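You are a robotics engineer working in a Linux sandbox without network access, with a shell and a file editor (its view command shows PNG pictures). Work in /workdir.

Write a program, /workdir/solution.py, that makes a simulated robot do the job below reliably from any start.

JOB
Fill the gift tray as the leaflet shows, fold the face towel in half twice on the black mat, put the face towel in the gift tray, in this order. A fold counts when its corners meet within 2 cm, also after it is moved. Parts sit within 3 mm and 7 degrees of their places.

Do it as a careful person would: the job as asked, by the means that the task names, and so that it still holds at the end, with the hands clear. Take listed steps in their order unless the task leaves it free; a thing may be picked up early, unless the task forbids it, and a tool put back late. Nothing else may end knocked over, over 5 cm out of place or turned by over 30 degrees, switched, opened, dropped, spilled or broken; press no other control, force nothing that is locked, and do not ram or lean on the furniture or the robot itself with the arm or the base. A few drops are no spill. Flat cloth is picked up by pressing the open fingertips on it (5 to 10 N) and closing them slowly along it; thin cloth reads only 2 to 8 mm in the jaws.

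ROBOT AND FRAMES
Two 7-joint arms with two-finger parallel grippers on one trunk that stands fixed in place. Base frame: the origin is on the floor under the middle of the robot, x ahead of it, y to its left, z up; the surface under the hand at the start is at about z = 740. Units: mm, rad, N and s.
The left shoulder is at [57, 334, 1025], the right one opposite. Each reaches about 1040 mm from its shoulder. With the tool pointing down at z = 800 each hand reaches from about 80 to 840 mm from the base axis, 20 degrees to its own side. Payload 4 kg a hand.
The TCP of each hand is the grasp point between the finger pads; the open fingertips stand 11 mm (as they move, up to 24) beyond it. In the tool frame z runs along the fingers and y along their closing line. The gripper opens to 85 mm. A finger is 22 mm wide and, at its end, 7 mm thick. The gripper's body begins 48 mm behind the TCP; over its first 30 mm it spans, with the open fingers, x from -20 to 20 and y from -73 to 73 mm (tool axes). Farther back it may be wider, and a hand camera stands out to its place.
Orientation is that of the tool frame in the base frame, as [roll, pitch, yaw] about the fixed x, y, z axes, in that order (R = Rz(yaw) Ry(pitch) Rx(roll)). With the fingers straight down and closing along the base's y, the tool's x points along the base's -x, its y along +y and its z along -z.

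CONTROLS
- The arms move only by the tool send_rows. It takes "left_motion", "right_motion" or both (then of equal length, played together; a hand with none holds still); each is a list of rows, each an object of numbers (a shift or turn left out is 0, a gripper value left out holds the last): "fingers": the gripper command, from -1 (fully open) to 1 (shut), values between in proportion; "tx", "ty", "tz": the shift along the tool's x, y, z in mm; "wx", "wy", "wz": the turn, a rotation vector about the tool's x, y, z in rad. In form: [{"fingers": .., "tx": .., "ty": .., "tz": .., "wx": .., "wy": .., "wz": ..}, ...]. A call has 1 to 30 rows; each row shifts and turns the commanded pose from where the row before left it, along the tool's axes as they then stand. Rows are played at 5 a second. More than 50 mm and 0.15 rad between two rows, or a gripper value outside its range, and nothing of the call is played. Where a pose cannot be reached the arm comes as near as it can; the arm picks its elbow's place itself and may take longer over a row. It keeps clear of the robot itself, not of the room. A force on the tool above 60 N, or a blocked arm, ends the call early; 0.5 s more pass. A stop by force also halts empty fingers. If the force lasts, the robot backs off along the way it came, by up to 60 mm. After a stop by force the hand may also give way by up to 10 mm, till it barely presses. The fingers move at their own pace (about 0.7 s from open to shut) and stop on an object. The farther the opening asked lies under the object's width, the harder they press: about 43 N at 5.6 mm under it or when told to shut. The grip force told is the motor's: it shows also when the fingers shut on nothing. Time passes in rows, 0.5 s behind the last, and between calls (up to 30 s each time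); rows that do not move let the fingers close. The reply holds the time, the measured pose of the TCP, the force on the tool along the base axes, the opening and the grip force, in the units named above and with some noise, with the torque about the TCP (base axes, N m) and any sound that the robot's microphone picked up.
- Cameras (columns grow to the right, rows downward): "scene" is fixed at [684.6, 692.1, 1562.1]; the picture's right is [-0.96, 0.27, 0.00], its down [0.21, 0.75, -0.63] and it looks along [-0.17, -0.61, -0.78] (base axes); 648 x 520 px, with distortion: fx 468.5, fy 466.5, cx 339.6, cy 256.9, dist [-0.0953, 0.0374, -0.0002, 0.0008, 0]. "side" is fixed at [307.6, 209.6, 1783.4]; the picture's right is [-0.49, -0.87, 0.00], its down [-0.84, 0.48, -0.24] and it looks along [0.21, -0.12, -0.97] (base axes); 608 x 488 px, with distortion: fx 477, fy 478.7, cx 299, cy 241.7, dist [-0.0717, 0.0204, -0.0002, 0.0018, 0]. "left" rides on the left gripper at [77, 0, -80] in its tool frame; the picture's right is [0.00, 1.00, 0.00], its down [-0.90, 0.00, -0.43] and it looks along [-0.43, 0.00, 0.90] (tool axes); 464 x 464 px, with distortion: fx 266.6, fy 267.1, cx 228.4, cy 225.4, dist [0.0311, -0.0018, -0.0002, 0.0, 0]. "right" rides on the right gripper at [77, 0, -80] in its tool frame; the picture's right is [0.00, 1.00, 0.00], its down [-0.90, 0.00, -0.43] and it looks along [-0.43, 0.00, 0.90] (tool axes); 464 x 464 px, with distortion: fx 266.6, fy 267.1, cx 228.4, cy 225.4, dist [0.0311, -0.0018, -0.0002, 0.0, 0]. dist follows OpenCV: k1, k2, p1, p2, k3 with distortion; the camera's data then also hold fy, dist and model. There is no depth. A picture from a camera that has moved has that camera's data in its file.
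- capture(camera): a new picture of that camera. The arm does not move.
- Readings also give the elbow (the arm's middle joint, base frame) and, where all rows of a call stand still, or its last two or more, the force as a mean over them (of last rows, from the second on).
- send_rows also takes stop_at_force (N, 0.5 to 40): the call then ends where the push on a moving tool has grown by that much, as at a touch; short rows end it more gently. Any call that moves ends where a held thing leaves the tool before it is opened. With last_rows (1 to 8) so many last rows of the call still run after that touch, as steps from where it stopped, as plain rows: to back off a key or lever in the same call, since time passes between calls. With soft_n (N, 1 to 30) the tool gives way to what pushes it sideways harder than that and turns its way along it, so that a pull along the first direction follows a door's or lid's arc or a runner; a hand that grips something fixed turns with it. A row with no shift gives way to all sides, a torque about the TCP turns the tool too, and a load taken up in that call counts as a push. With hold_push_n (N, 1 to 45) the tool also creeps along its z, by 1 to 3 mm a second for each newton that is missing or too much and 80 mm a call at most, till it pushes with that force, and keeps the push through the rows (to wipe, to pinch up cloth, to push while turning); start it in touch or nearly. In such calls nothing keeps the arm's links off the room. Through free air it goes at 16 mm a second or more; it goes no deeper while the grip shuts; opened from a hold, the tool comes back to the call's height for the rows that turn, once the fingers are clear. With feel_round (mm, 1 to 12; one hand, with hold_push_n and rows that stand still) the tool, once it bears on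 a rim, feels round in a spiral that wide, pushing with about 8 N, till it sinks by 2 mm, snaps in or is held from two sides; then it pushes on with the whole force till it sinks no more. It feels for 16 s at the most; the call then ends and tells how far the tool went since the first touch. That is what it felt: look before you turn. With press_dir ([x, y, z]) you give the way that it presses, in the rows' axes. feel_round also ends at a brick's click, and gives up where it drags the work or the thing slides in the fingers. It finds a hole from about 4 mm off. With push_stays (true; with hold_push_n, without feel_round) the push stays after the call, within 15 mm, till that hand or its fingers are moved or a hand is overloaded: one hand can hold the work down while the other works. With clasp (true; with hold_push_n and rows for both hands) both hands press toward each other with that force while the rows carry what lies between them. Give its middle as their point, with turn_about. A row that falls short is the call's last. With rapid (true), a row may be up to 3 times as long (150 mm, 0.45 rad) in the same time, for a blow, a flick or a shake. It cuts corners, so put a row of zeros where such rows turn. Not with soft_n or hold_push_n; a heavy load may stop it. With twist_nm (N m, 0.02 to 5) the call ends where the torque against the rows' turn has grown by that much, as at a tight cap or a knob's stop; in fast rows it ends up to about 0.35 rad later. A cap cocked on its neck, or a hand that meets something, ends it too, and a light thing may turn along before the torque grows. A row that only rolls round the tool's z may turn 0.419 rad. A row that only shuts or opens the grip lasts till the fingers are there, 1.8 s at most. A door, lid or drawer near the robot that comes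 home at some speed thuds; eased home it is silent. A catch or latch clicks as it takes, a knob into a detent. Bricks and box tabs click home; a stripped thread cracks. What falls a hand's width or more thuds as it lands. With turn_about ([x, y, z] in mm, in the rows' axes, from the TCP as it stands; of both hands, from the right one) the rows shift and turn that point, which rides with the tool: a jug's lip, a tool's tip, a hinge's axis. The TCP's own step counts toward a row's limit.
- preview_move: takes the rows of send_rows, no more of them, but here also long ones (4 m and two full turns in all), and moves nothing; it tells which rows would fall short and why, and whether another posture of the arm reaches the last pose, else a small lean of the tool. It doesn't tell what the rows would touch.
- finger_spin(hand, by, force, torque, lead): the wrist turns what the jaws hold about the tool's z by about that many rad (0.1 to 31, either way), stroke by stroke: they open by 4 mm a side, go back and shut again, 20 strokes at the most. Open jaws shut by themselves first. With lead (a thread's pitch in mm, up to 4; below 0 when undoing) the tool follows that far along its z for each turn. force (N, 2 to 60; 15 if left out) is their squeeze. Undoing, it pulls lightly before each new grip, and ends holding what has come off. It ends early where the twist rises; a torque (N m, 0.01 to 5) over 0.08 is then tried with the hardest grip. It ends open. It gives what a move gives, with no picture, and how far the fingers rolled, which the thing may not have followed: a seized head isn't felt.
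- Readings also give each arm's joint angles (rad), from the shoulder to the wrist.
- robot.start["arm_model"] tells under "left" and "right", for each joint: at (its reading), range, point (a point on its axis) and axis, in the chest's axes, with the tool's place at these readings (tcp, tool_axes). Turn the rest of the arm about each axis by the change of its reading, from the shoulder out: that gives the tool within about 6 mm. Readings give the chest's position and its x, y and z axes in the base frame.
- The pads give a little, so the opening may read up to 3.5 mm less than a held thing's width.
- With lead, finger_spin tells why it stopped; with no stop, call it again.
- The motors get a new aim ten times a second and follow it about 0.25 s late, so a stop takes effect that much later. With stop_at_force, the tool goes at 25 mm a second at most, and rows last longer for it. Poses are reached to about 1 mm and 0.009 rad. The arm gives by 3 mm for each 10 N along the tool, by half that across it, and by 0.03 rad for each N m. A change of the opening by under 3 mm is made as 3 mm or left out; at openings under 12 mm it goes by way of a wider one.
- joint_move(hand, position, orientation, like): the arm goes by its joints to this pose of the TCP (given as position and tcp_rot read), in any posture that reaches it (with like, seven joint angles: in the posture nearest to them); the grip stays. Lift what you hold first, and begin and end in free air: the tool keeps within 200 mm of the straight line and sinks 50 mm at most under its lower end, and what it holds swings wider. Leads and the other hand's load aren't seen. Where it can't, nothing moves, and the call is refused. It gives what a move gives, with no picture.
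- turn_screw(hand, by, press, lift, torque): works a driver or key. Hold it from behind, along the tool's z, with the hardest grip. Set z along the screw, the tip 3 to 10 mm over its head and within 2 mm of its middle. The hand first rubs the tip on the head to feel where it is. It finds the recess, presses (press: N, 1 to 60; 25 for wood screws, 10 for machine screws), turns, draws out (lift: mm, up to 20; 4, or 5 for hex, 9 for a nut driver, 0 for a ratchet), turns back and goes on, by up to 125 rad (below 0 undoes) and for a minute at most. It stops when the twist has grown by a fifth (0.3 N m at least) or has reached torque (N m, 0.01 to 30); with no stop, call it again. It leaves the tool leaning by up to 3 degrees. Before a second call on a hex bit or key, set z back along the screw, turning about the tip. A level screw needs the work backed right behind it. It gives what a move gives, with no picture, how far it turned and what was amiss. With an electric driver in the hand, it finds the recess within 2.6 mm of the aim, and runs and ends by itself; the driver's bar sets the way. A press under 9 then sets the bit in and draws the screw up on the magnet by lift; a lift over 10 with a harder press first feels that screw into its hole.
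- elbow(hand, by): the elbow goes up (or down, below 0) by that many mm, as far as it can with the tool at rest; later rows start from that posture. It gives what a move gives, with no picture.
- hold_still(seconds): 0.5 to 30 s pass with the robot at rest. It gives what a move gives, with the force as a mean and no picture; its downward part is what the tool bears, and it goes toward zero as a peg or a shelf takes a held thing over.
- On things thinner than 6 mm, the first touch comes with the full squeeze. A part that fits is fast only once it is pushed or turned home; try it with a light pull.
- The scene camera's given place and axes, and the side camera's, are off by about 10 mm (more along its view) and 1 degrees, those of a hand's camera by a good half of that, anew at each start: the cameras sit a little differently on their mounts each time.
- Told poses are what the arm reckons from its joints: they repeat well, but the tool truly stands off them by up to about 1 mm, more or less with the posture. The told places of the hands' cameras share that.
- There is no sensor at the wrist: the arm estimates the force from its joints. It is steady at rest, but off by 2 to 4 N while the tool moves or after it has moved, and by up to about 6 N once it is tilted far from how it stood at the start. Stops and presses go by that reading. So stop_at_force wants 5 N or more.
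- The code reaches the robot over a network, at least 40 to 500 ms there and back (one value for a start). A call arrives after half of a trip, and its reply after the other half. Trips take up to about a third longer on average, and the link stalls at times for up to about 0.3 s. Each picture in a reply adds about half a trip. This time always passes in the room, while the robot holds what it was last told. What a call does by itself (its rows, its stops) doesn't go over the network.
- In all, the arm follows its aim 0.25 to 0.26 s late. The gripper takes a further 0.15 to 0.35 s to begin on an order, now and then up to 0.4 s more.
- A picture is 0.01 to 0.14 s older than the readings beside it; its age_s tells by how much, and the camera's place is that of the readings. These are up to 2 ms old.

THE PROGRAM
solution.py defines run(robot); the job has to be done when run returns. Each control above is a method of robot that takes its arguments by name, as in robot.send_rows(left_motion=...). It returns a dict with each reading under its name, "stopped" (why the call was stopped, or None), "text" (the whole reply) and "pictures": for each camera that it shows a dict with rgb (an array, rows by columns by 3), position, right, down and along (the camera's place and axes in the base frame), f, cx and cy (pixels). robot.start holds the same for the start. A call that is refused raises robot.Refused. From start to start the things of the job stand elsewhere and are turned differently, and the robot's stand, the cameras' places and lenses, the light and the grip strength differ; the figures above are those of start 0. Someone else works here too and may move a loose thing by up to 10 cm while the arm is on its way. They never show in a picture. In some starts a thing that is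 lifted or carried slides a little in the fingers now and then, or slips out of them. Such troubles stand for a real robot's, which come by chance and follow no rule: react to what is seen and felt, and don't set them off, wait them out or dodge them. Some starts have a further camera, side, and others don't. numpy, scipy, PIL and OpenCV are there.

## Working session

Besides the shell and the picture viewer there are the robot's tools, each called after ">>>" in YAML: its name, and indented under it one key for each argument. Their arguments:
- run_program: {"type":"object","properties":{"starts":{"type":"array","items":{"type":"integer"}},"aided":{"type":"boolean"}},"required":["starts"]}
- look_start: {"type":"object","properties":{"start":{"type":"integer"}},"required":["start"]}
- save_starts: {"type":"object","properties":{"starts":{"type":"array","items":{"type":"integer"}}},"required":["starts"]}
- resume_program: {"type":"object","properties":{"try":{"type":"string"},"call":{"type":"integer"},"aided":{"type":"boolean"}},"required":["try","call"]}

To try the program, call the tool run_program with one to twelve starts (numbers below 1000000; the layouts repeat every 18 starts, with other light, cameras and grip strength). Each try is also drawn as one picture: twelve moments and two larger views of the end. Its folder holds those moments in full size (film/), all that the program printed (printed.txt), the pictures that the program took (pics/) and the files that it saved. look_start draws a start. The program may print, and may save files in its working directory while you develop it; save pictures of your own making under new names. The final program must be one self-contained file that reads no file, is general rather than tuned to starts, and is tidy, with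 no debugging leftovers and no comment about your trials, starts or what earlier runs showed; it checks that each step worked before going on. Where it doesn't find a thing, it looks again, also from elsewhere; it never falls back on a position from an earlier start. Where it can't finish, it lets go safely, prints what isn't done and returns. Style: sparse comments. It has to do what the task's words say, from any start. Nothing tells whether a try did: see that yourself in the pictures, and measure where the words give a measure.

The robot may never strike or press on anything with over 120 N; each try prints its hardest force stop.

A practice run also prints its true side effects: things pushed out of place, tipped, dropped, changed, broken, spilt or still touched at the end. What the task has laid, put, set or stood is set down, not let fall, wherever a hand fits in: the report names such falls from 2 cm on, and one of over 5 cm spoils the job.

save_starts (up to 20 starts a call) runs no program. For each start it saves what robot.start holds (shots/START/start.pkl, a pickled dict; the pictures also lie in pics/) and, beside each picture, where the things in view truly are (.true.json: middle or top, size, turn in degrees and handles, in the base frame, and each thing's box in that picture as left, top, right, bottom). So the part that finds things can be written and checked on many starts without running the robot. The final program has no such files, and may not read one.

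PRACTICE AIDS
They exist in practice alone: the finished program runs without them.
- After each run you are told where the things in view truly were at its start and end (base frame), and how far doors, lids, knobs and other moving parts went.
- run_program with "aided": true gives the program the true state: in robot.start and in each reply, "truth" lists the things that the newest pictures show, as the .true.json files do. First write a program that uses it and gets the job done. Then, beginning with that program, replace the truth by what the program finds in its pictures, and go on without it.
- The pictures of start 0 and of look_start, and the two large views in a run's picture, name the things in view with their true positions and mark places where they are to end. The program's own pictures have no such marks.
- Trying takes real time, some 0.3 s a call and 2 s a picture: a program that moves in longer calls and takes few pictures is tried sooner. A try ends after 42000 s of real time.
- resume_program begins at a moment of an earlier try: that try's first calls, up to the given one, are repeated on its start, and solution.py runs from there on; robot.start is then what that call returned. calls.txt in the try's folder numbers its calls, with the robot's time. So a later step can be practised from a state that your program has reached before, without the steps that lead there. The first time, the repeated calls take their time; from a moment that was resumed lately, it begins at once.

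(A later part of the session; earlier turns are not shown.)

>>> run_program:
  starts: [54,55,56,57,58,59,60,61,62,63,64,65]
  aided: true

```text
start 54: the program ran to its end; ended at 2391 s after 954 calls; force stops 0; side effects: none; picture: runs/038_start54/film.png
truly, at the start (base frame, mm): gift tray middle [574.0, -136.0, 757.0], turned -176.0 degrees; face cream jar middle [689.0, 401.0, 762.0], turned -8.0 degrees; serum bottle middle [845.0, 312.0, 784.0], turned 141.0 degrees; wrapped soap middle [485.0, 378.0, 765.0], turned -40.0 degrees; lip balm middle [420.0, 386.0, 773.0], turned 75.0 degrees; roll-on perfume middle [835.0, 421.0, 780.0], turned -174.0 degrees; face towel middle [643.0, 217.0, 760.0], its own corners [[579.0, 208.0, 745.0], [629.0, 109.0, 747.0], [777.0, 289.0, 743.0], [528.0, 328.0, 745.0]], 41% lying open; black mat top [575.0, 130.0, 742.0], turned 90.0 degrees; gift tray top [571.0, -104.0, 747.0], turned 4.0 degrees; saddle hook middle [506.0, 535.0, 771.0], turned -90.0 degrees; saddle hook middle [506.0, 580.0, 771.0], turned -90.0 degrees; rack post middle [655.0, 555.0, 818.0], turned 90.0 degrees; hook holder middle [527.0, 580.0, 760.0], turned -90.0 degrees; saddle hook middle [506.0, 625.0, 771.0], turned -90.0 degrees; rack post middle [655.0, 625.0, 818.0], turned 90.0 degrees; lipstick cap middle [440.0, -405.0, 760.0], turned 90.0 degrees
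truly, at the end (base frame, mm): gift tray middle [573.0, -136.0, 757.0], turned -176.0 degrees; face cream jar middle [649.0, -249.0, 774.0], turned -153.0 degrees; serum bottle middle [508.0, -259.0, 796.0], turned -28.0 degrees; wrapped soap middle [573.0, -255.0, 777.0], turned -175.0 degrees; lip balm middle [604.0, -252.0, 786.0], turned 52.0 degrees; roll-on perfume middle [542.0, -257.0, 792.0], turned 41.0 degrees; face towel middle [572.0, -101.0, 759.0], its own corners [[624.0, -15.0, 770.0], [630.0, -13.0, 759.0], [618.0, -11.0, 755.0], [628.0, -19.0, 751.0]], 25% lying open; black mat top [575.0, 130.0, 742.0], turned 90.0 degrees; gift tray top [571.0, -103.0, 747.0], turned 4.0 degrees; blue nail polish middle [572.0, -405.0, 774.0], turned -90.0 degrees; beige foundation bottle middle [638.0, -405.0, 776.0], turned -90.0 degrees; yellow nail polish middle [506.0, -405.0, 774.0], turned -90.0 degrees; cream foundation bottle middle [704.0, -405.0, 776.0], turned -90.0 degrees; teal nail polish middle [572.0, -470.0, 774.0], turned -90.0 degrees; green nail polish middle [638.0, -470.0, 774.0], turned -90.0 degrees; lipstick cap middle [440.0, -405.0, 760.0], turned 90.0 degrees
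face towel: its corners do not meet
face towel: its corners do not meet
face towel: the fingers did not get hold of the towel
face towel: the fingers did not get hold of the towel
face towel: the fingers did not get hold of the towel
face towel: the fingers did not get hold of the towel
face towel: the fingers did not get hold of the towel
face towel: its corners do not meet
Done.

start 55: the program ran to its end; ended at 2251 s after 986 calls; force stops 0; side effects: none; picture: runs/038_start55/film.png
truly, at the start (base frame, mm): gift tray middle [627.0, -392.0, 755.0], turned -93.0 degrees; face cream jar middle [612.0, 232.0, 762.0], turned -157.0 degrees; serum bottle middle [798.0, 262.0, 784.0], turned -156.0 degrees; wrapped soap middle [728.0, 224.0, 765.0], turned 98.0 degrees; lip balm middle [519.0, 206.0, 773.0], turned -70.0 degrees; roll-on perfume middle [757.0, 167.0, 780.0], turned -138.0 degrees; face towel middle [545.0, 12.0, 760.0], its own corners [[479.0, -6.0, 745.0], [544.0, -93.0, 747.0], [674.0, 88.0, 747.0], [426.0, 71.0, 747.0]], 36% lying open; black mat top [575.0, -20.0, 742.0], turned 90.0 degrees; gift tray top [594.0, -390.0, 745.0], turned 87.0 degrees; hook rack sign middle [495.0, 675.0, 766.0], turned -90.0 degrees; notched bar middle [430.0, 675.0, 749.0], turned -90.0 degrees; saddle hook middle [506.0, 475.0, 771.0], turned -90.0 degrees; saddle hook middle [506.0, 430.0, 771.0], turned -90.0 degrees; hook rack base middle [615.0, 675.0, 751.0], turned -90.0 degrees; hook holder middle [527.0, 430.0, 760.0], turned -90.0 degrees; rack post middle [655.0, 475.0, 818.0], turned 90.0 degrees
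truly, at the end (base frame, mm): gift tray middle [620.0, -391.0, 755.0], turned -93.0 degrees; face cream jar middle [741.0, -330.0, 774.0], turned -25.0 degrees; serum bottle middle [734.0, -471.0, 796.0], turned -24.0 degrees; wrapped soap middle [737.0, -404.0, 777.0], turned 88.0 degrees; lip balm middle [739.0, -373.0, 785.0], turned 62.0 degrees; roll-on perfume middle [736.0, -436.0, 792.0], turned -6.0 degrees; face towel middle [588.0, -389.0, 760.0], its own corners [[528.0, -334.0, 754.0], [517.0, -341.0, 750.0], [509.0, -329.0, 781.0], [509.0, -328.0, 763.0]], 24% lying open; black mat top [575.0, -20.0, 742.0], turned 90.0 degrees; gift tray top [587.0, -389.0, 745.0], turned 87.0 degrees; cream foundation bottle middle [704.0, -555.0, 776.0], turned -90.0 degrees; brown foundation bottle middle [704.0, -620.0, 776.0], turned -90.0 degrees; beige foundation bottle middle [638.0, -555.0, 776.0], turned -90.0 degrees; green nail polish middle [638.0, -620.0, 774.0], turned -90.0 degrees; lipstick cap middle [704.0, -685.0, 760.0], turned 90.0 degrees; blue nail polish middle [572.0, -555.0, 774.0], turned -90.0 degrees; orange lipstick middle [638.0, -685.0, 772.0], turned -90.0 degrees
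face towel: its corners do not meet
serum bottle: it is not where it was
Done.

start 56: the program ran to its end; ended at 2238 s after 854 calls; force stops 0; side effects: none; picture: runs/038_start56/film.png
truly, at the start (base frame, mm): gift tray middle [440.0, -274.0, 757.0], turned -68.0 degrees; face cream jar middle [258.0, 226.0, 762.0], turned 107.0 degrees; serum bottle middle [610.0, 88.0, 784.0], turned 80.0 degrees; wrapped soap middle [486.0, 246.0, 765.0], turned -91.0 degrees; lip balm middle [695.0, 143.0, 773.0], turned -59.0 degrees; roll-on perfume middle [684.0, 216.0, 780.0], turned -34.0 degrees; face towel middle [419.0, 46.0, 761.0], its own corners [[342.0, 9.0, 745.0], [441.0, -55.0, 748.0], [524.0, 168.0, 746.0], [299.0, 73.0, 745.0]], 36% lying open; black mat top [425.0, -20.0, 742.0], turned 90.0 degrees; gift tray top [410.0, -286.0, 746.0], turned 112.0 degrees; rack post middle [505.0, 475.0, 818.0], turned 90.0 degrees; hook rack sign middle [345.0, 675.0, 766.0], turned -90.0 degrees; hook rack base middle [465.0, 675.0, 751.0], turned -90.0 degrees; saddle hook middle [356.0, 475.0, 771.0], turned -90.0 degrees; rack post middle [505.0, 405.0, 818.0], turned 90.0 degrees; saddle hook middle [356.0, 430.0, 771.0], turned -90.0 degrees; notched bar middle [280.0, 675.0, 749.0], turned -90.0 degrees
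truly, at the end (base frame, mm): gift tray middle [436.0, -275.0, 757.0], turned -68.0 degrees; face cream jar middle [519.0, -169.0, 777.0], turned -109.0 degrees; serum bottle middle [573.0, -300.0, 797.0], turned -120.0 degrees; wrapped soap middle [548.0, -238.0, 779.0], turned 113.0 degrees; lip balm middle [537.0, -210.0, 788.0], turned 83.0 degrees; roll-on perfume middle [560.0, -267.0, 794.0], turned 87.0 degrees; face towel middle [401.0, -287.0, 760.0], its own corners [[312.0, -254.0, 750.0], [304.0, -275.0, 751.0], [302.0, -272.0, 759.0], [301.0, -274.0, 769.0]], 26% lying open; black mat top [425.0, -20.0, 742.0], turned 90.0 degrees; gift tray top [406.0, -288.0, 746.0], turned 112.0 degrees; gift tray leaflet middle [768.0, -112.0, 873.0], turned -94.0 degrees; saddle hook middle [356.0, 430.0, 771.0], turned -90.0 degrees; saddle hook middle [356.0, 475.0, 771.0], turned -90.0 degrees; saddle hook middle [356.0, 385.0, 771.0], turned -90.0 degrees; rack post middle [505.0, 405.0, 818.0], turned 90.0 degrees; rack post middle [505.0, 475.0, 818.0], turned 90.0 degrees; hook holder middle [377.0, 430.0, 760.0], turned -90.0 degrees
face cream jar: the fingers did not close on it
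serum bottle: it slipped out of the fingers
Done.

start 57: the program ran to its end; ended at 2215 s after 932 calls; force stops 0; side effects: none; picture: runs/038_start57/film.png
truly, at the start (base frame, mm): gift tray middle [522.0, -100.0, 757.0], turned 176.0 degrees; face cream jar middle [550.0, 367.0, 762.0], turned 24.0 degrees; serum bottle middle [709.0, 164.0, 784.0], turned -111.0 degrees; wrapped soap middle [411.0, 393.0, 765.0], turned -135.0 degrees; lip balm middle [492.0, 439.0, 773.0], turned 109.0 degrees; roll-on perfume middle [660.0, 388.0, 780.0], turned -154.0 degrees; face towel middle [542.0, 227.0, 764.0], its own corners [[480.0, 209.0, 745.0], [559.0, 126.0, 747.0], [629.0, 344.0, 746.0], [463.0, 192.0, 790.0]], 30% lying open; black mat top [525.0, 130.0, 742.0], turned 90.0 degrees; gift tray top [524.0, -67.0, 747.0], turned -4.0 degrees; saddle hook middle [456.0, 535.0, 771.0], turned -90.0 degrees; rack post middle [605.0, 555.0, 818.0], turned 90.0 degrees; saddle hook middle [456.0, 580.0, 771.0], turned -90.0 degrees; hook holder middle [477.0, 580.0, 760.0], turned -90.0 degrees; lipstick cap middle [390.0, -405.0, 760.0], turned 90.0 degrees
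truly, at the end (base frame, mm): gift tray middle [537.0, -93.0, 757.0], turned 174.0 degrees; face cream jar middle [592.0, -218.0, 774.0], turned 35.0 degrees; serum bottle middle [450.0, -205.0, 797.0], turned -101.0 degrees; wrapped soap middle [517.0, -211.0, 778.0], turned 174.0 degrees; lip balm middle [547.0, -214.0, 786.0], turned -159.0 degrees; roll-on perfume middle [485.0, -208.0, 793.0], turned -144.0 degrees; face towel middle [538.0, -65.0, 760.0], its own corners [[606.0, 7.0, 771.0], [596.0, 19.0, 756.0], [604.0, 9.0, 758.0], [602.0, 14.0, 751.0]], 25% lying open; black mat top [525.0, 130.0, 742.0], turned 90.0 degrees; gift tray top [540.0, -61.0, 747.0], turned -6.0 degrees; blue nail polish middle [522.0, -405.0, 774.0], turned -90.0 degrees; beige foundation bottle middle [588.0, -405.0, 776.0], turned -90.0 degrees; yellow nail polish middle [456.0, -405.0, 774.0], turned -90.0 degrees; cream foundation bottle middle [654.0, -405.0, 776.0], turned -90.0 degrees; lipstick cap middle [390.0, -405.0, 760.0], turned 90.0 degrees; teal nail polish middle [522.0, -470.0, 774.0], turned -90.0 degrees; green nail polish middle [588.0, -470.0, 774.0], turned -90.0 degrees
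face towel: its corners do not meet
face towel: the fingers did not get hold of the towel
face towel: its corners do not meet
face towel: the right hand fell short of its aim
Done.

start 58: the program ran to its end; ended at 9337 s after 2323 calls; force stops 0; side effects: none; picture: runs/038_start58/film.png
truly, at the start (base frame, mm): gift tray middle [593.0, -261.0, 755.0], turned 86.0 degrees; face cream jar middle [729.0, 394.0, 762.0], turned -72.0 degrees; serum bottle middle [526.0, 377.0, 784.0], turned -140.0 degrees; wrapped soap middle [459.0, 387.0, 765.0], turned -97.0 degrees; lip balm middle [574.0, 370.0, 773.0], turned 128.0 degrees; roll-on perfume middle [619.0, 383.0, 780.0], turned -17.0 degrees; face towel middle [605.0, 156.0, 762.0], its own corners [[529.0, 155.0, 745.0], [593.0, 57.0, 747.0], [725.0, 237.0, 745.0], [512.0, 150.0, 764.0]], 30% lying open; black mat top [575.0, 130.0, 742.0], turned 90.0 degrees; gift tray top [625.0, -263.0, 745.0], turned -94.0 degrees; yellow nail polish middle [506.0, -405.0, 774.0], turned -90.0 degrees; blue nail polish middle [572.0, -405.0, 774.0], turned -90.0 degrees; lipstick cap middle [440.0, -405.0, 760.0], turned 90.0 degrees; beige foundation bottle middle [638.0, -405.0, 776.0], turned -90.0 degrees; lipstick cap middle [506.0, -470.0, 760.0], turned 90.0 degrees; teal nail polish middle [572.0, -470.0, 774.0], turned -90.0 degrees; lipstick cap middle [440.0, -470.0, 760.0], turned 90.0 degrees
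truly, at the end (base frame, mm): gift tray middle [593.0, -261.0, 755.0], turned 86.0 degrees; face cream jar middle [471.0, -320.0, 774.0], turned -134.0 degrees; serum bottle middle [526.0, 377.0, 784.0], turned -140.0 degrees; wrapped soap middle [476.0, -245.0, 777.0], turned -93.0 degrees; lip balm middle [473.0, -276.0, 785.0], turned 65.0 degrees; roll-on perfume middle [478.0, -213.0, 792.0], turned -80.0 degrees; face towel middle [605.0, 156.0, 762.0], its own corners [[529.0, 155.0, 745.0], [593.0, 57.0, 747.0], [725.0, 237.0, 745.0], [512.0, 150.0, 764.0]], 30% lying open; black mat top [575.0, 130.0, 742.0], turned 90.0 degrees; gift tray top [625.0, -263.0, 745.0], turned -94.0 degrees; saddle hook middle [506.0, 535.0, 771.0], turned -90.0 degrees; saddle hook middle [506.0, 580.0, 771.0], turned -90.0 degrees; rack post middle [655.0, 555.0, 818.0], turned 90.0 degrees; hook holder middle [527.0, 580.0, 760.0], turned -90.0 degrees; saddle hook middle [506.0, 625.0, 771.0], turned -90.0 degrees; rack post middle [655.0, 625.0, 818.0], turned 90.0 degrees; yellow nail polish middle [506.0, -405.0, 774.0], turned -90.0 degrees
wrapped soap: something is in the fingers' way
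serum bottle: it is not where it was
serum bottle: it is not to be seen
serum bottle: it is not to be seen
serum bottle: it is not to be seen
serum bottle: it is not to be seen
serum bottle: it is not to be seen
serum bottle: it is not to be seen
serum bottle: it is not to be seen
serum bottle: it is not to be seen
serum bottle: it is not to be seen
serum bottle: it is not to be seen
serum bottle: it is not where it was
serum bottle: it is not to be seen
serum bottle: it is not to be seen
serum bottle: it is not to be seen
serum bottle: it is not to be seen
serum bottle: it is not to be seen
serum bottle: it is not to be seen
serum bottle: it is not to be seen
serum bottle: it is not to be seen
serum bottle: it is not to be seen
serum bottle: it is not to be seen
serum bottle: it is not to be seen
serum bottle: it is not to be seen
Stopped: the serum bottle does not come to sit in its pocket. Not done: fill the gift tray; fold the face towel twice and put it in the gift tray; see that the gifts still sit in their pockets.

start 59: the program ran to its end; ended at 1967 s after 872 calls; force stops 0; side effects: none; picture: runs/038_start59/film.png
truly, at the start (base frame, mm): gift tray middle [580.0, -205.0, 756.0], turned 109.0 degrees; face cream jar middle [484.0, 408.0, 762.0], turned 98.0 degrees; serum bottle middle [702.0, 335.0, 784.0], turned -96.0 degrees; wrapped soap middle [603.0, 354.0, 765.0], turned -63.0 degrees; lip balm middle [546.0, 332.0, 773.0], turned 15.0 degrees; roll-on perfume middle [678.0, 385.0, 780.0], turned 13.0 degrees; face towel middle [546.0, 151.0, 760.0], its own corners [[470.0, 143.0, 745.0], [538.0, 50.0, 746.0], [664.0, 241.0, 745.0], [439.0, 164.0, 769.0]], 31% lying open; black mat top [575.0, 80.0, 742.0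], turned 90.0 degrees; gift tray top [610.0, -194.0, 746.0], turned -71.0 degrees; saddle hook middle [506.0, 575.0, 771.0], turned -90.0 degrees; saddle hook middle [506.0, 530.0, 771.0], turned -90.0 degrees; saddle hook middle [506.0, 485.0, 771.0], turned -90.0 degrees; notched bar middle [430.0, 775.0, 749.0], turned -90.0 degrees; hook holder middle [527.0, 530.0, 760.0], turned -90.0 degrees; hook rack sign middle [495.0, 775.0, 766.0], turned -90.0 degrees; lipstick cap middle [440.0, -455.0, 760.0], turned 90.0 degrees
truly, at the end (base frame, mm): gift tray middle [584.0, -204.0, 756.0], turned 109.0 degrees; face cream jar middle [495.0, -306.0, 774.0], turned 57.0 degrees; serum bottle middle [447.0, -173.0, 798.0], turned -135.0 degrees; wrapped soap middle [470.0, -235.0, 778.0], turned -70.0 degrees; lip balm middle [480.0, -265.0, 786.0], turned -24.0 degrees; roll-on perfume middle [459.0, -205.0, 793.0], turned -27.0 degrees; face towel middle [608.0, -193.0, 760.0], its own corners [[702.0, -217.0, 779.0], [710.0, -218.0, 761.0], [699.0, -215.0, 755.0], [688.0, -209.0, 749.0]], 26% lying open; black mat top [575.0, 80.0, 742.0], turned 90.0 degrees; gift tray top [615.0, -193.0, 746.0], turned -71.0 degrees; yellow nail polish middle [506.0, -455.0, 774.0], turned -90.0 degrees; blue nail polish middle [572.0, -455.0, 774.0], turned -90.0 degrees; saddle hook middle [506.0, 485.0, 771.0], turned -90.0 degrees; saddle hook middle [506.0, 530.0, 771.0], turned -90.0 degrees; lipstick cap middle [440.0, -455.0, 760.0], turned 90.0 degrees; saddle hook middle [506.0, 575.0, 771.0], turned -90.0 degrees; beige foundation bottle middle [638.0, -455.0, 776.0], turned -90.0 degrees
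face towel: its corners do not meet
Done.

start 60: the program ran to its end; ended at 2329 s after 891 calls; force stops 0; side effects: none; picture: runs/038_start60/film.png
truly, at the start (base frame, mm): gift tray middle [542.0, -226.0, 756.0], turned 79.0 degrees; face cream jar middle [562.0, 367.0, 762.0], turned -72.0 degrees; serum bottle middle [465.0, 363.0, 784.0], turned 45.0 degrees; wrapped soap middle [412.0, 354.0, 765.0], turned -11.0 degrees; lip balm middle [620.0, 310.0, 773.0], turned -19.0 degrees; roll-on perfume middle [675.0, 378.0, 780.0], turned -180.0 degrees; face towel middle [520.0, 81.0, 761.0], its own corners [[448.0, 63.0, 745.0], [521.0, -24.0, 748.0], [649.0, 167.0, 746.0], [408.0, 129.0, 762.0]], 35% lying open; black mat top [525.0, 80.0, 742.0], turned 90.0 degrees; gift tray top [574.0, -232.0, 746.0], turned -101.0 degrees; saddle hook middle [456.0, 485.0, 771.0], turned -90.0 degrees; rack post middle [605.0, 505.0, 818.0], turned 90.0 degrees; saddle hook middle [456.0, 530.0, 771.0], turned -90.0 degrees; blue nail polish middle [522.0, -455.0, 774.0], turned -90.0 degrees; beige foundation bottle middle [588.0, -455.0, 776.0], turned -90.0 degrees; yellow nail polish middle [456.0, -455.0, 774.0], turned -90.0 degrees; hook holder middle [477.0, 530.0, 760.0], turned -90.0 degrees
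truly, at the end (base frame, mm): gift tray middle [549.0, -228.0, 756.0], turned 79.0 degrees; face cream jar middle [421.0, -272.0, 774.0], turned -158.0 degrees; serum bottle middle [447.0, -132.0, 798.0], turned -24.0 degrees; wrapped soap middle [435.0, -198.0, 778.0], turned -101.0 degrees; lip balm middle [429.0, -228.0, 786.0], turned -120.0 degrees; roll-on perfume middle [440.0, -167.0, 794.0], turned 110.0 degrees; face towel middle [585.0, -236.0, 759.0], its own corners [[665.0, -303.0, 754.0], [658.0, -311.0, 748.0], [650.0, -302.0, 769.0], [664.0, -304.0, 760.0]], 27% lying open; black mat top [525.0, 80.0, 742.0], turned 90.0 degrees; gift tray top [581.0, -233.0, 746.0], turned -101.0 degrees; saddle hook middle [456.0, 485.0, 771.0], turned -90.0 degrees; saddle hook middle [456.0, 530.0, 771.0], turned -90.0 degrees; yellow nail polish middle [456.0, -455.0, 774.0], turned -90.0 degrees; blue nail polish middle [522.0, -455.0, 774.0], turned -90.0 degrees; saddle hook middle [456.0, 575.0, 771.0], turned -90.0 degrees; rack post middle [605.0, 505.0, 818.0], turned 90.0 degrees; lipstick cap middle [390.0, -455.0, 760.0], turned 90.0 degrees
lip balm: it does not sit in its pocket
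face towel: it slipped out of the fingers
Done.

start 61: the program ran to its end; ended at 2022 s after 841 calls; force stops 0; side effects: none; picture: runs/038_start61/film.png
truly, at the start (base frame, mm): gift tray middle [547.0, -275.0, 757.0], turned 43.0 degrees; face cream jar middle [343.0, 90.0, 763.0], turned 162.0 degrees; serum bottle middle [602.0, 237.0, 784.0], turned -104.0 degrees; wrapped soap middle [454.0, 261.0, 765.0], turned 54.0 degrees; lip balm middle [346.0, 259.0, 773.0], turned 58.0 degrees; roll-on perfume middle [540.0, 212.0, 780.0], turned 48.0 degrees; face towel middle [586.0, 7.0, 762.0], its own corners [[522.0, -30.0, 745.0], [625.0, -83.0, 748.0], [653.0, 141.0, 747.0], [523.0, -19.0, 795.0]], 30% lying open; black mat top [525.0, -20.0, 742.0], turned 90.0 degrees; gift tray top [569.0, -299.0, 746.0], turned -137.0 degrees; saddle hook middle [456.0, 385.0, 771.0], turned -90.0 degrees; rack post middle [605.0, 405.0, 818.0], turned 90.0 degrees; saddle hook middle [456.0, 430.0, 771.0], turned -90.0 degrees; hook holder middle [478.0, 430.0, 760.0], turned -90.0 degrees
truly, at the end (base frame, mm): gift tray middle [552.0, -282.0, 757.0], turned 42.0 degrees; face cream jar middle [423.0, -239.0, 776.0], turned 38.0 degrees; serum bottle middle [529.0, -145.0, 798.0], turned 149.0 degrees; wrapped soap middle [480.0, -189.0, 779.0], turned -138.0 degrees; lip balm middle [456.0, -209.0, 787.0], turned -51.0 degrees; roll-on perfume middle [503.0, -167.0, 794.0], turned -61.0 degrees; face towel middle [579.0, -309.0, 759.0], its own corners [[598.0, -410.0, 761.0], [594.0, -409.0, 770.0], [599.0, -409.0, 750.0], [604.0, -409.0, 755.0]], 27% lying open; black mat top [525.0, -20.0, 742.0], turned 90.0 degrees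; gift tray top [574.0, -306.0, 747.0], turned -138.0 degrees; saddle hook middle [456.0, 430.0, 771.0], turned -90.0 degrees; saddle hook middle [456.0, 475.0, 771.0], turned -90.0 degrees; saddle hook middle [456.0, 385.0, 771.0], turned -90.0 degrees; rack post middle [605.0, 475.0, 818.0], turned 90.0 degrees; hook holder middle [478.0, 430.0, 760.0], turned -90.0 degrees; rack post middle [605.0, 405.0, 818.0], turned 90.0 degrees; blue nail polish middle [522.0, -555.0, 774.0], turned -90.0 degrees
Done.

start 62: the program ran to its end; ended at 2308 s after 958 calls; force stops 0; side effects: none; picture: runs/038_start62/film.png
truly, at the start (base frame, mm): gift tray middle [439.0, -332.0, 756.0], turned -107.0 degrees; face cream jar middle [380.0, 269.0, 762.0], turned 27.0 degrees; serum bottle middle [616.0, 120.0, 784.0], turned 11.0 degrees; wrapped soap middle [568.0, 266.0, 765.0], turned 100.0 degrees; lip balm middle [448.0, 246.0, 773.0], turned 132.0 degrees; roll-on perfume middle [303.0, 209.0, 780.0], turned 67.0 degrees; face towel middle [440.0, 45.0, 761.0], its own corners [[374.0, 8.0, 745.0], [475.0, -53.0, 748.0], [513.0, 172.0, 746.0], [347.0, 8.0, 768.0]], 31% lying open; black mat top [425.0, -20.0, 742.0], turned 90.0 degrees; gift tray top [408.0, -323.0, 746.0], turned 73.0 degrees; gift tray leaflet middle [754.0, -2.0, 873.0], turned -92.0 degrees; rack post middle [505.0, 405.0, 818.0], turned 90.0 degrees; beige foundation bottle middle [488.0, -555.0, 776.0], turned -90.0 degrees; blue nail polish middle [422.0, -555.0, 774.0], turned -90.0 degrees; saddle hook middle [356.0, 385.0, 771.0], turned -90.0 degrees; yellow nail polish middle [356.0, -555.0, 774.0], turned -90.0 degrees; cream foundation bottle middle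 [554.0, -555.0, 776.0], turned -90.0 degrees
truly, at the end (base frame, mm): gift tray middle [435.0, -332.0, 756.0], turned -106.0 degrees; face cream jar middle [567.0, -301.0, 775.0], turned 130.0 degrees; serum bottle middle [527.0, -437.0, 796.0], turned 110.0 degrees; wrapped soap middle [545.0, -373.0, 778.0], turned -106.0 degrees; lip balm middle [555.0, -344.0, 787.0], turned -124.0 degrees; roll-on perfume middle [537.0, -404.0, 793.0], turned 139.0 degrees; face towel middle [408.0, -324.0, 759.0], its own corners [[350.0, -242.0, 771.0], [342.0, -245.0, 761.0], [339.0, -248.0, 755.0], [344.0, -248.0, 750.0]], 26% lying open; black mat top [425.0, -20.0, 742.0], turned 90.0 degrees; gift tray top [403.0, -322.0, 746.0], turned 74.0 degrees; cream foundation bottle middle [554.0, -555.0, 776.0], turned -90.0 degrees; beige foundation bottle middle [488.0, -555.0, 776.0], turned -90.0 degrees; saddle hook middle [356.0, 385.0, 771.0], turned -90.0 degrees; brown foundation bottle middle [554.0, -620.0, 776.0], turned -90.0 degrees; saddle hook middle [356.0, 430.0, 771.0], turned -90.0 degrees; blue nail polish middle [422.0, -555.0, 774.0], turned -90.0 degrees; saddle hook middle [356.0, 475.0, 771.0], turned -90.0 degrees
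face cream jar: the fingers did not close on it
wrapped soap: it slipped out of the fingers
wrapped soap: it slipped out of the fingers
wrapped soap: it slipped out of the fingers
face towel: it slipped out of the fingers
Done.

start 63: the program ran to its end; ended at 2404 s after 944 calls; force stops 0; side effects: none; picture: runs/038_start63/film.png
truly, at the start (base frame, mm): gift tray middle [443.0, -302.0, 755.0], turned 87.0 degrees; face cream jar middle [435.0, 269.0, 762.0], turned 122.0 degrees; serum bottle middle [241.0, 321.0, 784.0], turned -170.0 degrees; wrapped soap middle [234.0, 43.0, 765.0], turned -175.0 degrees; lip balm middle [339.0, 305.0, 773.0], turned -172.0 degrees; roll-on perfume middle [586.0, 323.0, 780.0], turned -89.0 degrees; face towel middle [431.0, 105.0, 762.0], its own corners [[367.0, 90.0, 745.0], [440.0, 3.0, 748.0], [531.0, 211.0, 746.0], [350.0, 79.0, 782.0]], 30% lying open; black mat top [425.0, 30.0, 742.0], turned 90.0 degrees; gift tray top [476.0, -303.0, 745.0], turned -93.0 degrees; rack post middle [505.0, 455.0, 818.0], turned 90.0 degrees; saddle hook middle [356.0, 435.0, 771.0], turned -90.0 degrees; saddle hook middle [356.0, 480.0, 771.0], turned -90.0 degrees; rack post middle [505.0, 525.0, 818.0], turned 90.0 degrees; gift tray leaflet middle [762.0, -69.0, 873.0], turned -86.0 degrees; hook holder middle [378.0, 480.0, 760.0], turned -90.0 degrees; saddle hook middle [356.0, 525.0, 771.0], turned -90.0 degrees
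truly, at the end (base frame, mm): gift tray middle [445.0, -302.0, 755.0], turned 87.0 degrees; face cream jar middle [324.0, -363.0, 774.0], turned 44.0 degrees; serum bottle middle [331.0, -222.0, 796.0], turned 111.0 degrees; wrapped soap middle [328.0, -288.0, 777.0], turned 87.0 degrees; lip balm middle [326.0, -319.0, 785.0], turned 114.0 degrees; roll-on perfume middle [329.0, -256.0, 792.0], turned -167.0 degrees; face towel middle [478.0, -306.0, 758.0], its own corners [[563.0, -361.0, 761.0], [565.0, -347.0, 771.0], [556.0, -371.0, 751.0], [565.0, -366.0, 753.0]], 28% lying open; black mat top [425.0, 30.0, 742.0], turned 90.0 degrees; gift tray top [478.0, -303.0, 745.0], turned -93.0 degrees; yellow nail polish middle [356.0, -505.0, 774.0], turned -90.0 degrees; blue nail polish middle [422.0, -505.0, 774.0], turned -90.0 degrees; beige foundation bottle middle [488.0, -505.0, 776.0], turned -90.0 degrees; lipstick cap middle [290.0, -505.0, 760.0], turned 90.0 degrees; saddle hook middle [356.0, 435.0, 771.0], turned -90.0 degrees; saddle hook middle [356.0, 480.0, 771.0], turned -90.0 degrees; rack post middle [505.0, 455.0, 818.0], turned 90.0 degrees
Done.

start 64: the program ran to its end; ended at 2208 s after 954 calls; force stops 0; side effects: none; picture: runs/038_start64/film.png
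truly, at the start (base frame, mm): gift tray middle [527.0, -235.0, 756.0], turned -165.0 degrees; face cream jar middle [409.0, 390.0, 762.0], turned -123.0 degrees; serum bottle middle [615.0, 351.0, 784.0], turned 48.0 degrees; wrapped soap middle [355.0, 310.0, 765.0], turned 82.0 degrees; lip balm middle [496.0, 352.0, 773.0], turned 157.0 degrees; roll-on perfume middle [707.0, 287.0, 780.0], turned -125.0 degrees; face towel middle [519.0, 145.0, 762.0], its own corners [[440.0, 135.0, 745.0], [519.0, 42.0, 749.0], [629.0, 239.0, 746.0], [433.0, 265.0, 745.0]], 35% lying open; black mat top [525.0, 80.0, 742.0], turned 90.0 degrees; gift tray top [519.0, -204.0, 747.0], turned 15.0 degrees; saddle hook middle [456.0, 485.0, 771.0], turned -90.0 degrees; rack post middle [605.0, 505.0, 818.0], turned 90.0 degrees; saddle hook middle [456.0, 530.0, 771.0], turned -90.0 degrees; hook holder middle [478.0, 530.0, 760.0], turned -90.0 degrees; yellow nail polish middle [456.0, -455.0, 774.0], turned -90.0 degrees; lipstick cap middle [390.0, -455.0, 760.0], turned 90.0 degrees; blue nail polish middle [522.0, -455.0, 774.0], turned -90.0 degrees
truly, at the end (base frame, mm): gift tray middle [525.0, -229.0, 756.0], turned -164.0 degrees; face cream jar middle [622.0, -325.0, 774.0], turned 106.0 degrees; serum bottle middle [486.0, -364.0, 796.0], turned -92.0 degrees; wrapped soap middle [550.0, -345.0, 777.0], turned 16.0 degrees; lip balm middle [579.0, -337.0, 786.0], turned 21.0 degrees; roll-on perfume middle [519.0, -354.0, 792.0], turned 95.0 degrees; face towel middle [522.0, -194.0, 759.0], its own corners [[549.0, -98.0, 750.0], [542.0, -94.0, 755.0], [547.0, -94.0, 762.0], [542.0, -98.0, 768.0]], 26% lying open; black mat top [525.0, 80.0, 742.0],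 turned 90.0 degrees; gift tray top [516.0, -198.0, 747.0], turned 16.0 degrees; beige foundation bottle middle [588.0, -455.0, 776.0], turned -90.0 degrees; blue nail polish middle [522.0, -455.0, 774.0], turned -90.0 degrees; cream foundation bottle middle [654.0, -455.0, 776.0], turned -90.0 degrees; green nail polish middle [588.0, -520.0, 774.0], turned -90.0 degrees; yellow nail polish middle [456.0, -455.0, 774.0], turned -90.0 degrees; teal nail polish middle [522.0, -520.0, 774.0], turned -90.0 degrees; brown foundation bottle middle [654.0, -520.0, 776.0], turned -90.0 degrees
serum bottle: it slipped out of the fingers
face towel: it slipped out of the fingers
face towel: its corners do not meet
Done.

start 65: the program ran to its end; ended at 1830 s after 825 calls; force stops 0; side effects: none; picture: runs/038_start65/film.png
truly, at the start (base frame, mm): gift tray middle [585.0, -238.0, 757.0], turned -12.0 degrees; face cream jar middle [740.0, 304.0, 762.0], turned 93.0 degrees; serum bottle middle [622.0, 272.0, 784.0], turned -59.0 degrees; wrapped soap middle [477.0, 293.0, 765.0], turned -137.0 degrees; lip balm middle [390.0, 252.0, 773.0], turned -176.0 degrees; roll-on perfume middle [674.0, 287.0, 780.0], turned 87.0 degrees; face towel middle [578.0, 121.0, 761.0], its own corners [[500.0, 136.0, 745.0], [549.0, 25.0, 748.0], [707.0, 187.0, 746.0], [473.0, 151.0, 771.0]], 30% lying open; black mat top [575.0, 30.0, 742.0], turned 90.0 degrees; gift tray top [578.0, -269.0, 746.0], turned 168.0 degrees; saddle hook middle [506.0, 435.0, 771.0], turned -90.0 degrees; rack post middle [655.0, 455.0, 818.0], turned 90.0 degrees; saddle hook middle [506.0, 480.0, 771.0], turned -90.0 degrees; yellow nail polish middle [506.0, -505.0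, 774.0], turned -90.0 degrees; hook holder middle [527.0, 480.0, 760.0], turned -90.0 degrees; lipstick cap middle [440.0, -505.0, 760.0], turned 90.0 degrees; blue nail polish middle [572.0, -505.0, 774.0], turned -90.0 degrees
truly, at the end (base frame, mm): gift tray middle [582.0, -243.0, 757.0], turned -14.0 degrees; face cream jar middle [547.0, -113.0, 776.0], turned -70.0 degrees; serum bottle middle [684.0, -147.0, 798.0], turned 132.0 degrees; wrapped soap middle [619.0, -131.0, 779.0], turned -14.0 degrees; lip balm middle [590.0, -124.0, 788.0], turned 21.0 degrees; roll-on perfume middle [650.0, -138.0, 794.0], turned -77.0 degrees; face towel middle [481.0, 215.0, 761.0], its own corners [[471.0, 310.0, 743.0], [489.0, 65.0, 754.0], [574.0, 155.0, 749.0], [498.0, 300.0, 743.0]], 31% lying open; black mat top [575.0, 30.0, 742.0], turned 90.0 degrees; gift tray top [574.0, -275.0, 747.0], turned 166.0 degrees; gift tray leaflet middle [904.0, -91.0, 873.0], turned -86.0 degrees; saddle hook middle [506.0, 435.0, 771.0], turned -90.0 degrees; beige foundation bottle middle [638.0, -505.0, 776.0], turned -90.0 degrees; blue nail polish middle [572.0, -505.0, 774.0], turned -90.0 degrees; saddle hook middle [506.0, 480.0, 771.0], turned -90.0 degrees; yellow nail polish middle [506.0, -505.0, 774.0], turned -90.0 degrees; cream foundation bottle middle [704.0, -505.0, 776.0], turned -90.0 degrees
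wrapped soap: it slipped out of the fingers
face towel: it slipped out of the fingers
Done.
```

```bash
cd /workdir; python dev/cyc.py 038 | cut -c1-200; grep -n "serum" runs/038_start58/log.txt | head -24 | cut -c1-200; grep -c "serum" runs/038_start58/log.txt;  tail -22 runs/038_start55/log.txt | cut -c1-200
```

```text
54 1004.8 364/122/128   7, -9  -5,-19 | 181/128/132   5,-10  -5, -7  -2, -6 =11 | 38/73/10 w16.3>15.2>14.1 | 165/137/129   1,-32  -7,-32   4,-35 =35 REJ
54 1390.7 356/127/122 -12,  1   4, -5 | 180/137/130 -15,  0 -20, -5 -25, 13 =28 REJ
54 1955.3 359/124/125   5, -1   5,-11 | 182/131/nan   5, -2   4,-11  -4,  2 =14 REJ
54 2245.9 362/124/126   6,-12  -4,-16 | 181/126/131   4,-11  -5,-10  -1, -4 =12 | 38/73/10 w14.8>13.3>11.8 | 174/134/126   9, -9  -3, -6   4, -4 =13 bay-19 P5
55  811.2 359/130/125  -7,  1   2,-10 | 181/130/128  -7,  1   2, -7  -3,  6 =14 | 31/73/10 w13.7>13.2>12.3 | 177/129/129  -7, 14   2,  6   3, 16 =16 bay-17 P5
55 1198.5 368/126/132  13,-15 -13,-19 REJ
55 1507.9 367/125/128   3,-11  -2,-15 | 182/127/129   4, -9   1,-10   4, -3 =10 | 38/81/10 w14.3>14.0>12.3 | 173/125/132   4, -3   6, -7  10,  0 =10 bay-18
55 2044.3 365/125/127   7, -9   0,-16 | 179/130/131   9, -7   4, -9   6, -5 =11 | 38/73/10 w15.7>15.1>12.3 | 170/128/131  -7, 11 -13, -8 -12, -8 =20 bay-22
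56  955.9 362/126/128   4,-10  -8,-12 | 184/127/130   1,-10  -1,-10   3, -3 =10 | 38/81/10 w16.0>15.2>13.7 | 178/131/132   4, -8   4, -6  11, -6 =12 bay-18 P5
56 1493.6 365/125/126   2, -9  -3,-15 | 183/125/126   2, -9   0,-10   4, -1 =10 | 38/73/10 w15.6>14.0>13.3 | 171/126/130   5, -7   2,-11   9,-16 =18 bay-21
56 2116.9 365/126/125   9,-11  -3,-21 | 179/129/131  10,-11   1, -8   2, -7 =14 | 31/73/10 w16.0>14.8>14.0 | 176/134/135  15,-17  11,-17  12,-19 =23 bay-15
57 1044.3 359/131/129  -9, -5 -21,-13 REJ
57 1147.5 363/127/127   8, -8  -6,-11
57 1183.7 354/127/125   8, -8  -6, -6 | 181/129/129   5, -6  -5, -6  -4,  4 =13 | 38/73/10 w14.3>13.2>12.1 | 176/131/129   7, -7  -1, -5   3, -4 =10 bay-18 P5
57 1644.2 363/126/126   7, -8  -2,-13 | 216/123/173   4, -4  10, -3 -69,175 =195 REJ
57 2100.8 358/126/126   3,  0  13,-11 | 182/133/132  -3,  1   6, -6 -11,  6 =21 | 31/73/10 w14.3>13.6>12.3 | 180/133/132  -2,  5   6, -5  -4,  7 =16 bay-18
59  644.9 362/125/128   0, -9  -2,-15 | 183/128/128   0, -9   5,-11   5, -4 =12 | 38/81/10 w17.3>15.5>13.3 | 175/133/133  -1,  3  10, -7  18, -8 =22 bay-12 P5
59 1076.1 364/127/127   0, -9  -4,-17 | 182/129/129   0, -8  -7, -8  -4, -3 =11 | 38/73/10 w16.9>13.7>12.2 | 178/131/130   0, -8  -8, -5   3, -5 =12 bay-23
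59 1639.3 363/126/132  10,-11 -10,-20 REJ
59 1857.4 361/123/125   4,-10   1,-10 | 183/130/128   2, -7  -2,-12  -6,  0 =12 | 31/73/10 w16.6>13.3>10.8 | 180/130/127 -10, -8 -17,-17 -13,-10 =24 bay-15
60  990.9 363/125/125   5, -8  -1,-11 | 182/130/128   4, -7  -1, -9  -3,  0 =10 | 38/73/10 w14.8>13.2>11.6 | 176/130/126   5, -8   5, -5  10, -4 =11 bay-6 P5
60 1348.2 361/123/125   1, -3  -1, -1 | 182/128/123  -1, -1   0, -7  -2, 11 =18 | 31/73/10 w15.2>13.6>12.4 | 175/127/125  -1, 11   1,  7  10, 19 =21 bay-19
60 1916.3 368/126/126  11,-12  -4,-16 | 178/125/130  10,-12  -2, -4   2, -4 =16 SLIP
60 2205.5 364/123/124   2, -7   2,-12 | 181/129/130   2, -6  -1, -9  -2,  3 =12 | 38/81/10 w15.2>14.8>12.8 | 178/129/134   9, -6   8, -5   8,  9 =15 bay-16
61  858.7 361/127/127   7, -6  -4,-13 | 184/126/128   5, -6   0,-10  -1,  3 =13 | 31/73/10 w14.4>13.2>12.7 | 169/131/133   6, -6   2, -7   0, -4 =8 bay-13 P5
61 1272.9 364/125/128   3,-14  -7,-14 | 183/126/128   3,-11  -1,-12   3, -2 =12 | 38/81/10 w15.3>14.8>14.0 | 172/133/133   9, -4   6,  0   8,  3 =9 bay-18
61 1901.2 359/126/124   6, -5  -2, -8 | 182/130/130   0, -5  -6,-12  -6, -2 =13 | 38/73/10 w15.5>13.6>13.2 | 179/131/130   3, -4  -1,  0  -3,  4 =10 bay-14
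62 1009.2 365/124/130   3,-11  -4,-12 | 178/126/128   3, -7   3, -6   2,  9 =16 | 38/81/10 w16.8>14.0>13.2 | 174/132/132   2,  1   4,  2   2, 22 =22 bay-12 P5
62 1621.1 365/125/130   7,-10  -5,-14 | 184/128/131   4,-10   2,-13   3, -4 =13 | 38/73/10 w15.2>13.2>12.4 | 179/131/135   8, -8   6, -5   9, -5 =12 bay-18
62 2196.3 363/126/124   8, -3   2, -8 | 182/131/125   3, -3   1, -6  -5,  6 =13 | 31/73/10 w14.8>13.2>12.8 | 179/132/128   1, -5  -2, -3  -7,  4 =13 bay-23
63  971.0 363/126/124  -1, -6   3,-10 | 184/130/129  -4, -6   1,-10  -4,  3 =14 | 38/73/10 w14.8>13.2>12.0 | 172/129/131  -3, 11   5, -1  13,  5 =17 bay-19 P5
63 1417.2 365/125/126  10,-10   2,-15 | 181/131/133   8, -9   5, -8   1, -4 =12 | 31/73/10 w14.4>13.9>13.2 | 177/135/134  14, -8  10, -6  16, -8 =18 bay-9
63 1843.9 363/123/125   3, -5   3, -7 | 183/128/130   1, -1   7,-10   0,  4 =16 | 38/81/10 w16.3>14.8>11.5 | 179/128/136   3, -5  12,-10  12,  6 =16 bay-18
63 2285.7 367/123/129   2,-14  -4,-14 | 182/128/130   3,-13   2,-13   7,-10 =14 | 38/73/10 w14.8>13.7>12.0
64 1059.2 362/126/128   0, -9  -2,-11 | 183/133/130  -2, -8 -10,-15 -11, -4 =18 | 31/73/10 w15.1>13.3>12.2 | 180/133/128   3, -9  -6, -7   4, -5 =10 bay-11 P5
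64 1566.0 360/127/126   1, -5  -1, -3 | 182/133/126  -4, -4 -11, -7 -14,  8 =16 | 38/81/10 w16.9>15.5>13.0 | 178/130/133   1, -7  -6, -8  -7,  8 =17 bay-21
64 1930.3 364/125/131   6,-10 -12,-18 REJ
64 2089.9 361/124/130   3, -9  -6,-13 | 184/126/130   0, -9  -6,-11  -4, -4 =13 | 38/73/10 w15.5>13.7>13.0 | 180/131/128   5, -6   0, -4   6, -3 =8 bay-7
65  677.7 364/123/126   2,-10  -3,-18 | 181/128/131   2,-10  -5, -7  -2, -3 =10 | 38/81/10 w14.3>13.9>13.9 | 169/133/132  -4, -6  -8,-12  -9,-15 =18 bay-17 P5
65 1143.1 363/126/125   5,-12  -2,-14 | 183/130/130   5,-11  -2,-10  -2, -7 =12 | 38/73/10 w13.6>13.3>13.3 | 174/132/135   9, -7   4, -4   4, -4 =11 bay-16
65 1598.2 360/126/123   2, -4  -2, -8 | 182/130/128  -1, -4  -7, -6  -9,  8 =14 | 31/73/10 w15.3>13.6>13.6 | 178/133/130  -2, -5  -9, -1 -14, 12 =20 bay-21
strip 41 median [[4.0, -9.0], [-2.0, -13.0]] sd [[4.9, 3.9], [5.5, 4.4]]
mat 36 median [[2.5, -7.0], [-0.5, -9.0], [-2.0, -1.5]] sd [[4.7, 3.7], [5.6, 2.7], [12.5, 29.3]]
tray 31 median [[3.0, -6.0], [2.0, -5.0], [4.0, -4.0]] sd [[5.8, 8.6], [7.1, 7.0], [8.4, 11.4]]
6:  16.3 spot serum bottle 0.55 [846.68  40.56 740.     0.     0.     0.  ] err [ 320.7 -336.4   -1. ] tilt 0
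12:  29.5 spot serum bottle 0.37 [815.07  91.31 740.     0.     0.     0.  ] err [ 289.1 -285.7   -1. ] tilt 0
29:  87.4 spot serum bottle 0.39 [818.07  97.31 740.     0.     0.     0.  ] err [ 292.1 -279.7   -1. ] tilt 0
45: 144.2 spot serum bottle 0.4 [815.07  91.31 740.     0.     0.     0.  ] err [ 289.1 -285.7   -1. ] tilt 0
88: 352.2 spot serum bottle 0.4 [812.07  91.31 740.     0.     0.     0.  ] err [ 286.1 -285.7   -1. ] tilt 0
102: 414.3 spot serum bottle 0.41 [815.07  94.31 740.     0.     0.     0.  ] err [ 289.1 -282.7   -1. ] tilt 0
103: 414.3 relay serum bottle 12.62 ('left', array([815.07,  94.31, 791.29,   0.  ,   0.3 ,   0.  ]), 0.0)
104: 424.1 measure left serum bottle 0.37 0.21 0.05 [813.55  95.47 740.    -0.     0.     0.  ] err [ 287.6 -281.5   -1. ] tilt 0
105: 424.1 PRINT serum bottle: it is not where it was
109: 441.8 examine serum bottle [816.74  97.49] 0.43 [830.55 112.92 786.08   0.    -0.01   1.64] err [ 304.7 -307.    -0.7] tilt 0
117: 499.3 examine serum bottle [831.04 -33.88] 0.4 [842.88 -72.76 753.93  -2.75   0.49  -1.38] err [ 302.7 -409.5  -25.3] tilt 0
120: 543.4 examine serum bottle [850.21  64.52] 0.43 [806.92  99.59 781.02   0.79  -0.21   0.41] err [ 289.7 -294.6   35.5] tilt 0
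128: 599.0 examine serum bottle [616.35 110.31] 0.35 [598.03 137.66 752.76   0.39  -0.28   0.4 ] err [  83.6 -256.     6.7] tilt 0
133: 644.3 examine serum bottle [617.84 145.36] 0.32 [639.77  85.08 770.56  -2.75   0.53  -1.58] err [ 100.2 -251.3  -17.4] tilt 0
136: 680.8 examine serum bottle [596.69 133.4 ] 0.3 [618.3  159.1  740.12  -1.37   0.63   0.03] err [  66.9 -219.3   -9.2] tilt 0
139: 736.8 examine serum bottle [822.69  48.11] 0.42 [811.81  97.16 769.76   1.18  -0.45   0.33] err [ 304.3 -293.5   22.1] tilt 0
142: 777.4 examine serum bottle [797.66 -40.32] 0.37 [841.49 -72.85 754.54  -2.95   0.42  -1.45] err [ 303.4 -408.7  -26.8] tilt 0
150: 833.3 examine serum bottle [632.33 161.17] 0.25 [582.96  98.33 759.63   1.96  -1.47  -0.63] err [  96.4 -261.7  -25.6] tilt 0
155: 854.5 PRINT serum bottle: it is not to be seen
159: 879.7 examine serum bottle [818.07  94.31] 0.43 [814.66  99.88 775.21   0.79  -0.44   0.52] err [ 306.1 -297.8   24.6] tilt 0
167: 935.0 examine serum bottle [831.57 -34.69] 0.41 [824.85 -80.87 781.42  -2.75   0.32  -1.4 ] err [ 289.4 -416.3    3.4] tilt 0
170: 976.1 examine serum bottle [850.59  64.09] 0.44 [849.13  47.84 742.74  -2.75   0.31  -0.87] err [ 311.5 -296.8  -15.4] tilt 0
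178:1030.5 examine serum bottle [612.44  63.99] 0.32 [586.05 141.28 741.22   0.99  -0.47   0.38] err [  79.1 -251.2   -7.5] tilt 0
183:1074.7 examine serum bottle [617.74 143.75] 0.31 [613.55 160.87 733.65   0.39  -0.48   1.03] err [ 103.9 -251.6  -32.3] tilt 0
214
2144.7    sits 0.0 0.0 err [ 4.2  0.3 -1.2] tilt 0
2158.1    sits 0.75 0.29 err [ 3.2  0.6 -0.4] tilt 0
2172.3    sits 0.27 0.2 err [ 4.2  0.3 -1.2] tilt 0
2172.3    stances 0.24/87@-159 0.13/88@113 0.27/86@-1 0.17/86@-112 0.25/88@156 0.36/4@60 0.33/86@65 0.43/4@22 0.58/1@-43 0.59/0@-109 0.33/86@65 0.33/86@65 0.33/86@65
2172.3 examine serum bottle [ 738.04 -470.56] 0.59 [ 733.81 -470.    751.26    0.2     0.      0.01] err [-0.3  0.7 -1.7] tilt 0
2201.8 tray [ 618.   -389.91  770.      6.24    0.      0.  ] 0.69 err [-2.   1.1 -0. ] 0.6
2201.8 spot serum bottle 0.54 [ 724.2  -465.71  770.      0.      0.      0.  ] err [-9.8  5.3 17. ] tilt 0
2201.8 relay serum bottle 11.54 ('right', array([ 724.2 , -465.71,  821.29,   -1.83,   -0.03,   -0.1 ]), 0.0)
2210.0 measure right serum bottle 0.5 0.24 0.19 [ 724.72 -464.8   770.      0.      0.      0.  ] err [-9.3  6.2 17. ] tilt 0
2210.0 PRINT serum bottle: it is not where it was
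2213.4 tray [ 618.05 -389.93  770.      6.24    0.      0.  ] 0.78 err [-1.9  1.1 -0. ] 0.5
2213.4   sighting 0.53 [ 724.2  -465.71] err [-9.8  5.3 17. ] tilt 0
2224.5    sits 0.66 0.11 err [-1.6  1.3 -0.4] tilt 0
2232.4 tray [ 618.13 -389.87  770.      6.24    0.      0.  ] 0.84 err [-1.9  1.1 -0. ] 0.5
2238.2 tray [ 618.11 -390.81  770.      6.24    0.      0.  ] 0.7 err [-1.9  0.2 -0. ] 0.5
2238.2    sits 0.63 0.0 err [-2.3  0.6  0.4] tilt 0
2238.2    sits 0.83 0.0 err [-2.3 -0.6  0.9] tilt 0
2238.2    sits 0.83 0.0 err [-1.6 -0.5  0.7] tilt 180 dyaw -0.5
2238.2    sits 0.74 0.37 err [-2.   0.2  0.4] tilt 0
2238.2    sits 0.0 0.0 err [-1.5  0.4 -0.4] tilt 0
2251.2    sits 0.67 0.12 err [-1.5  0.4 -0.4] tilt 0
2251.2 PRINT Done.
```

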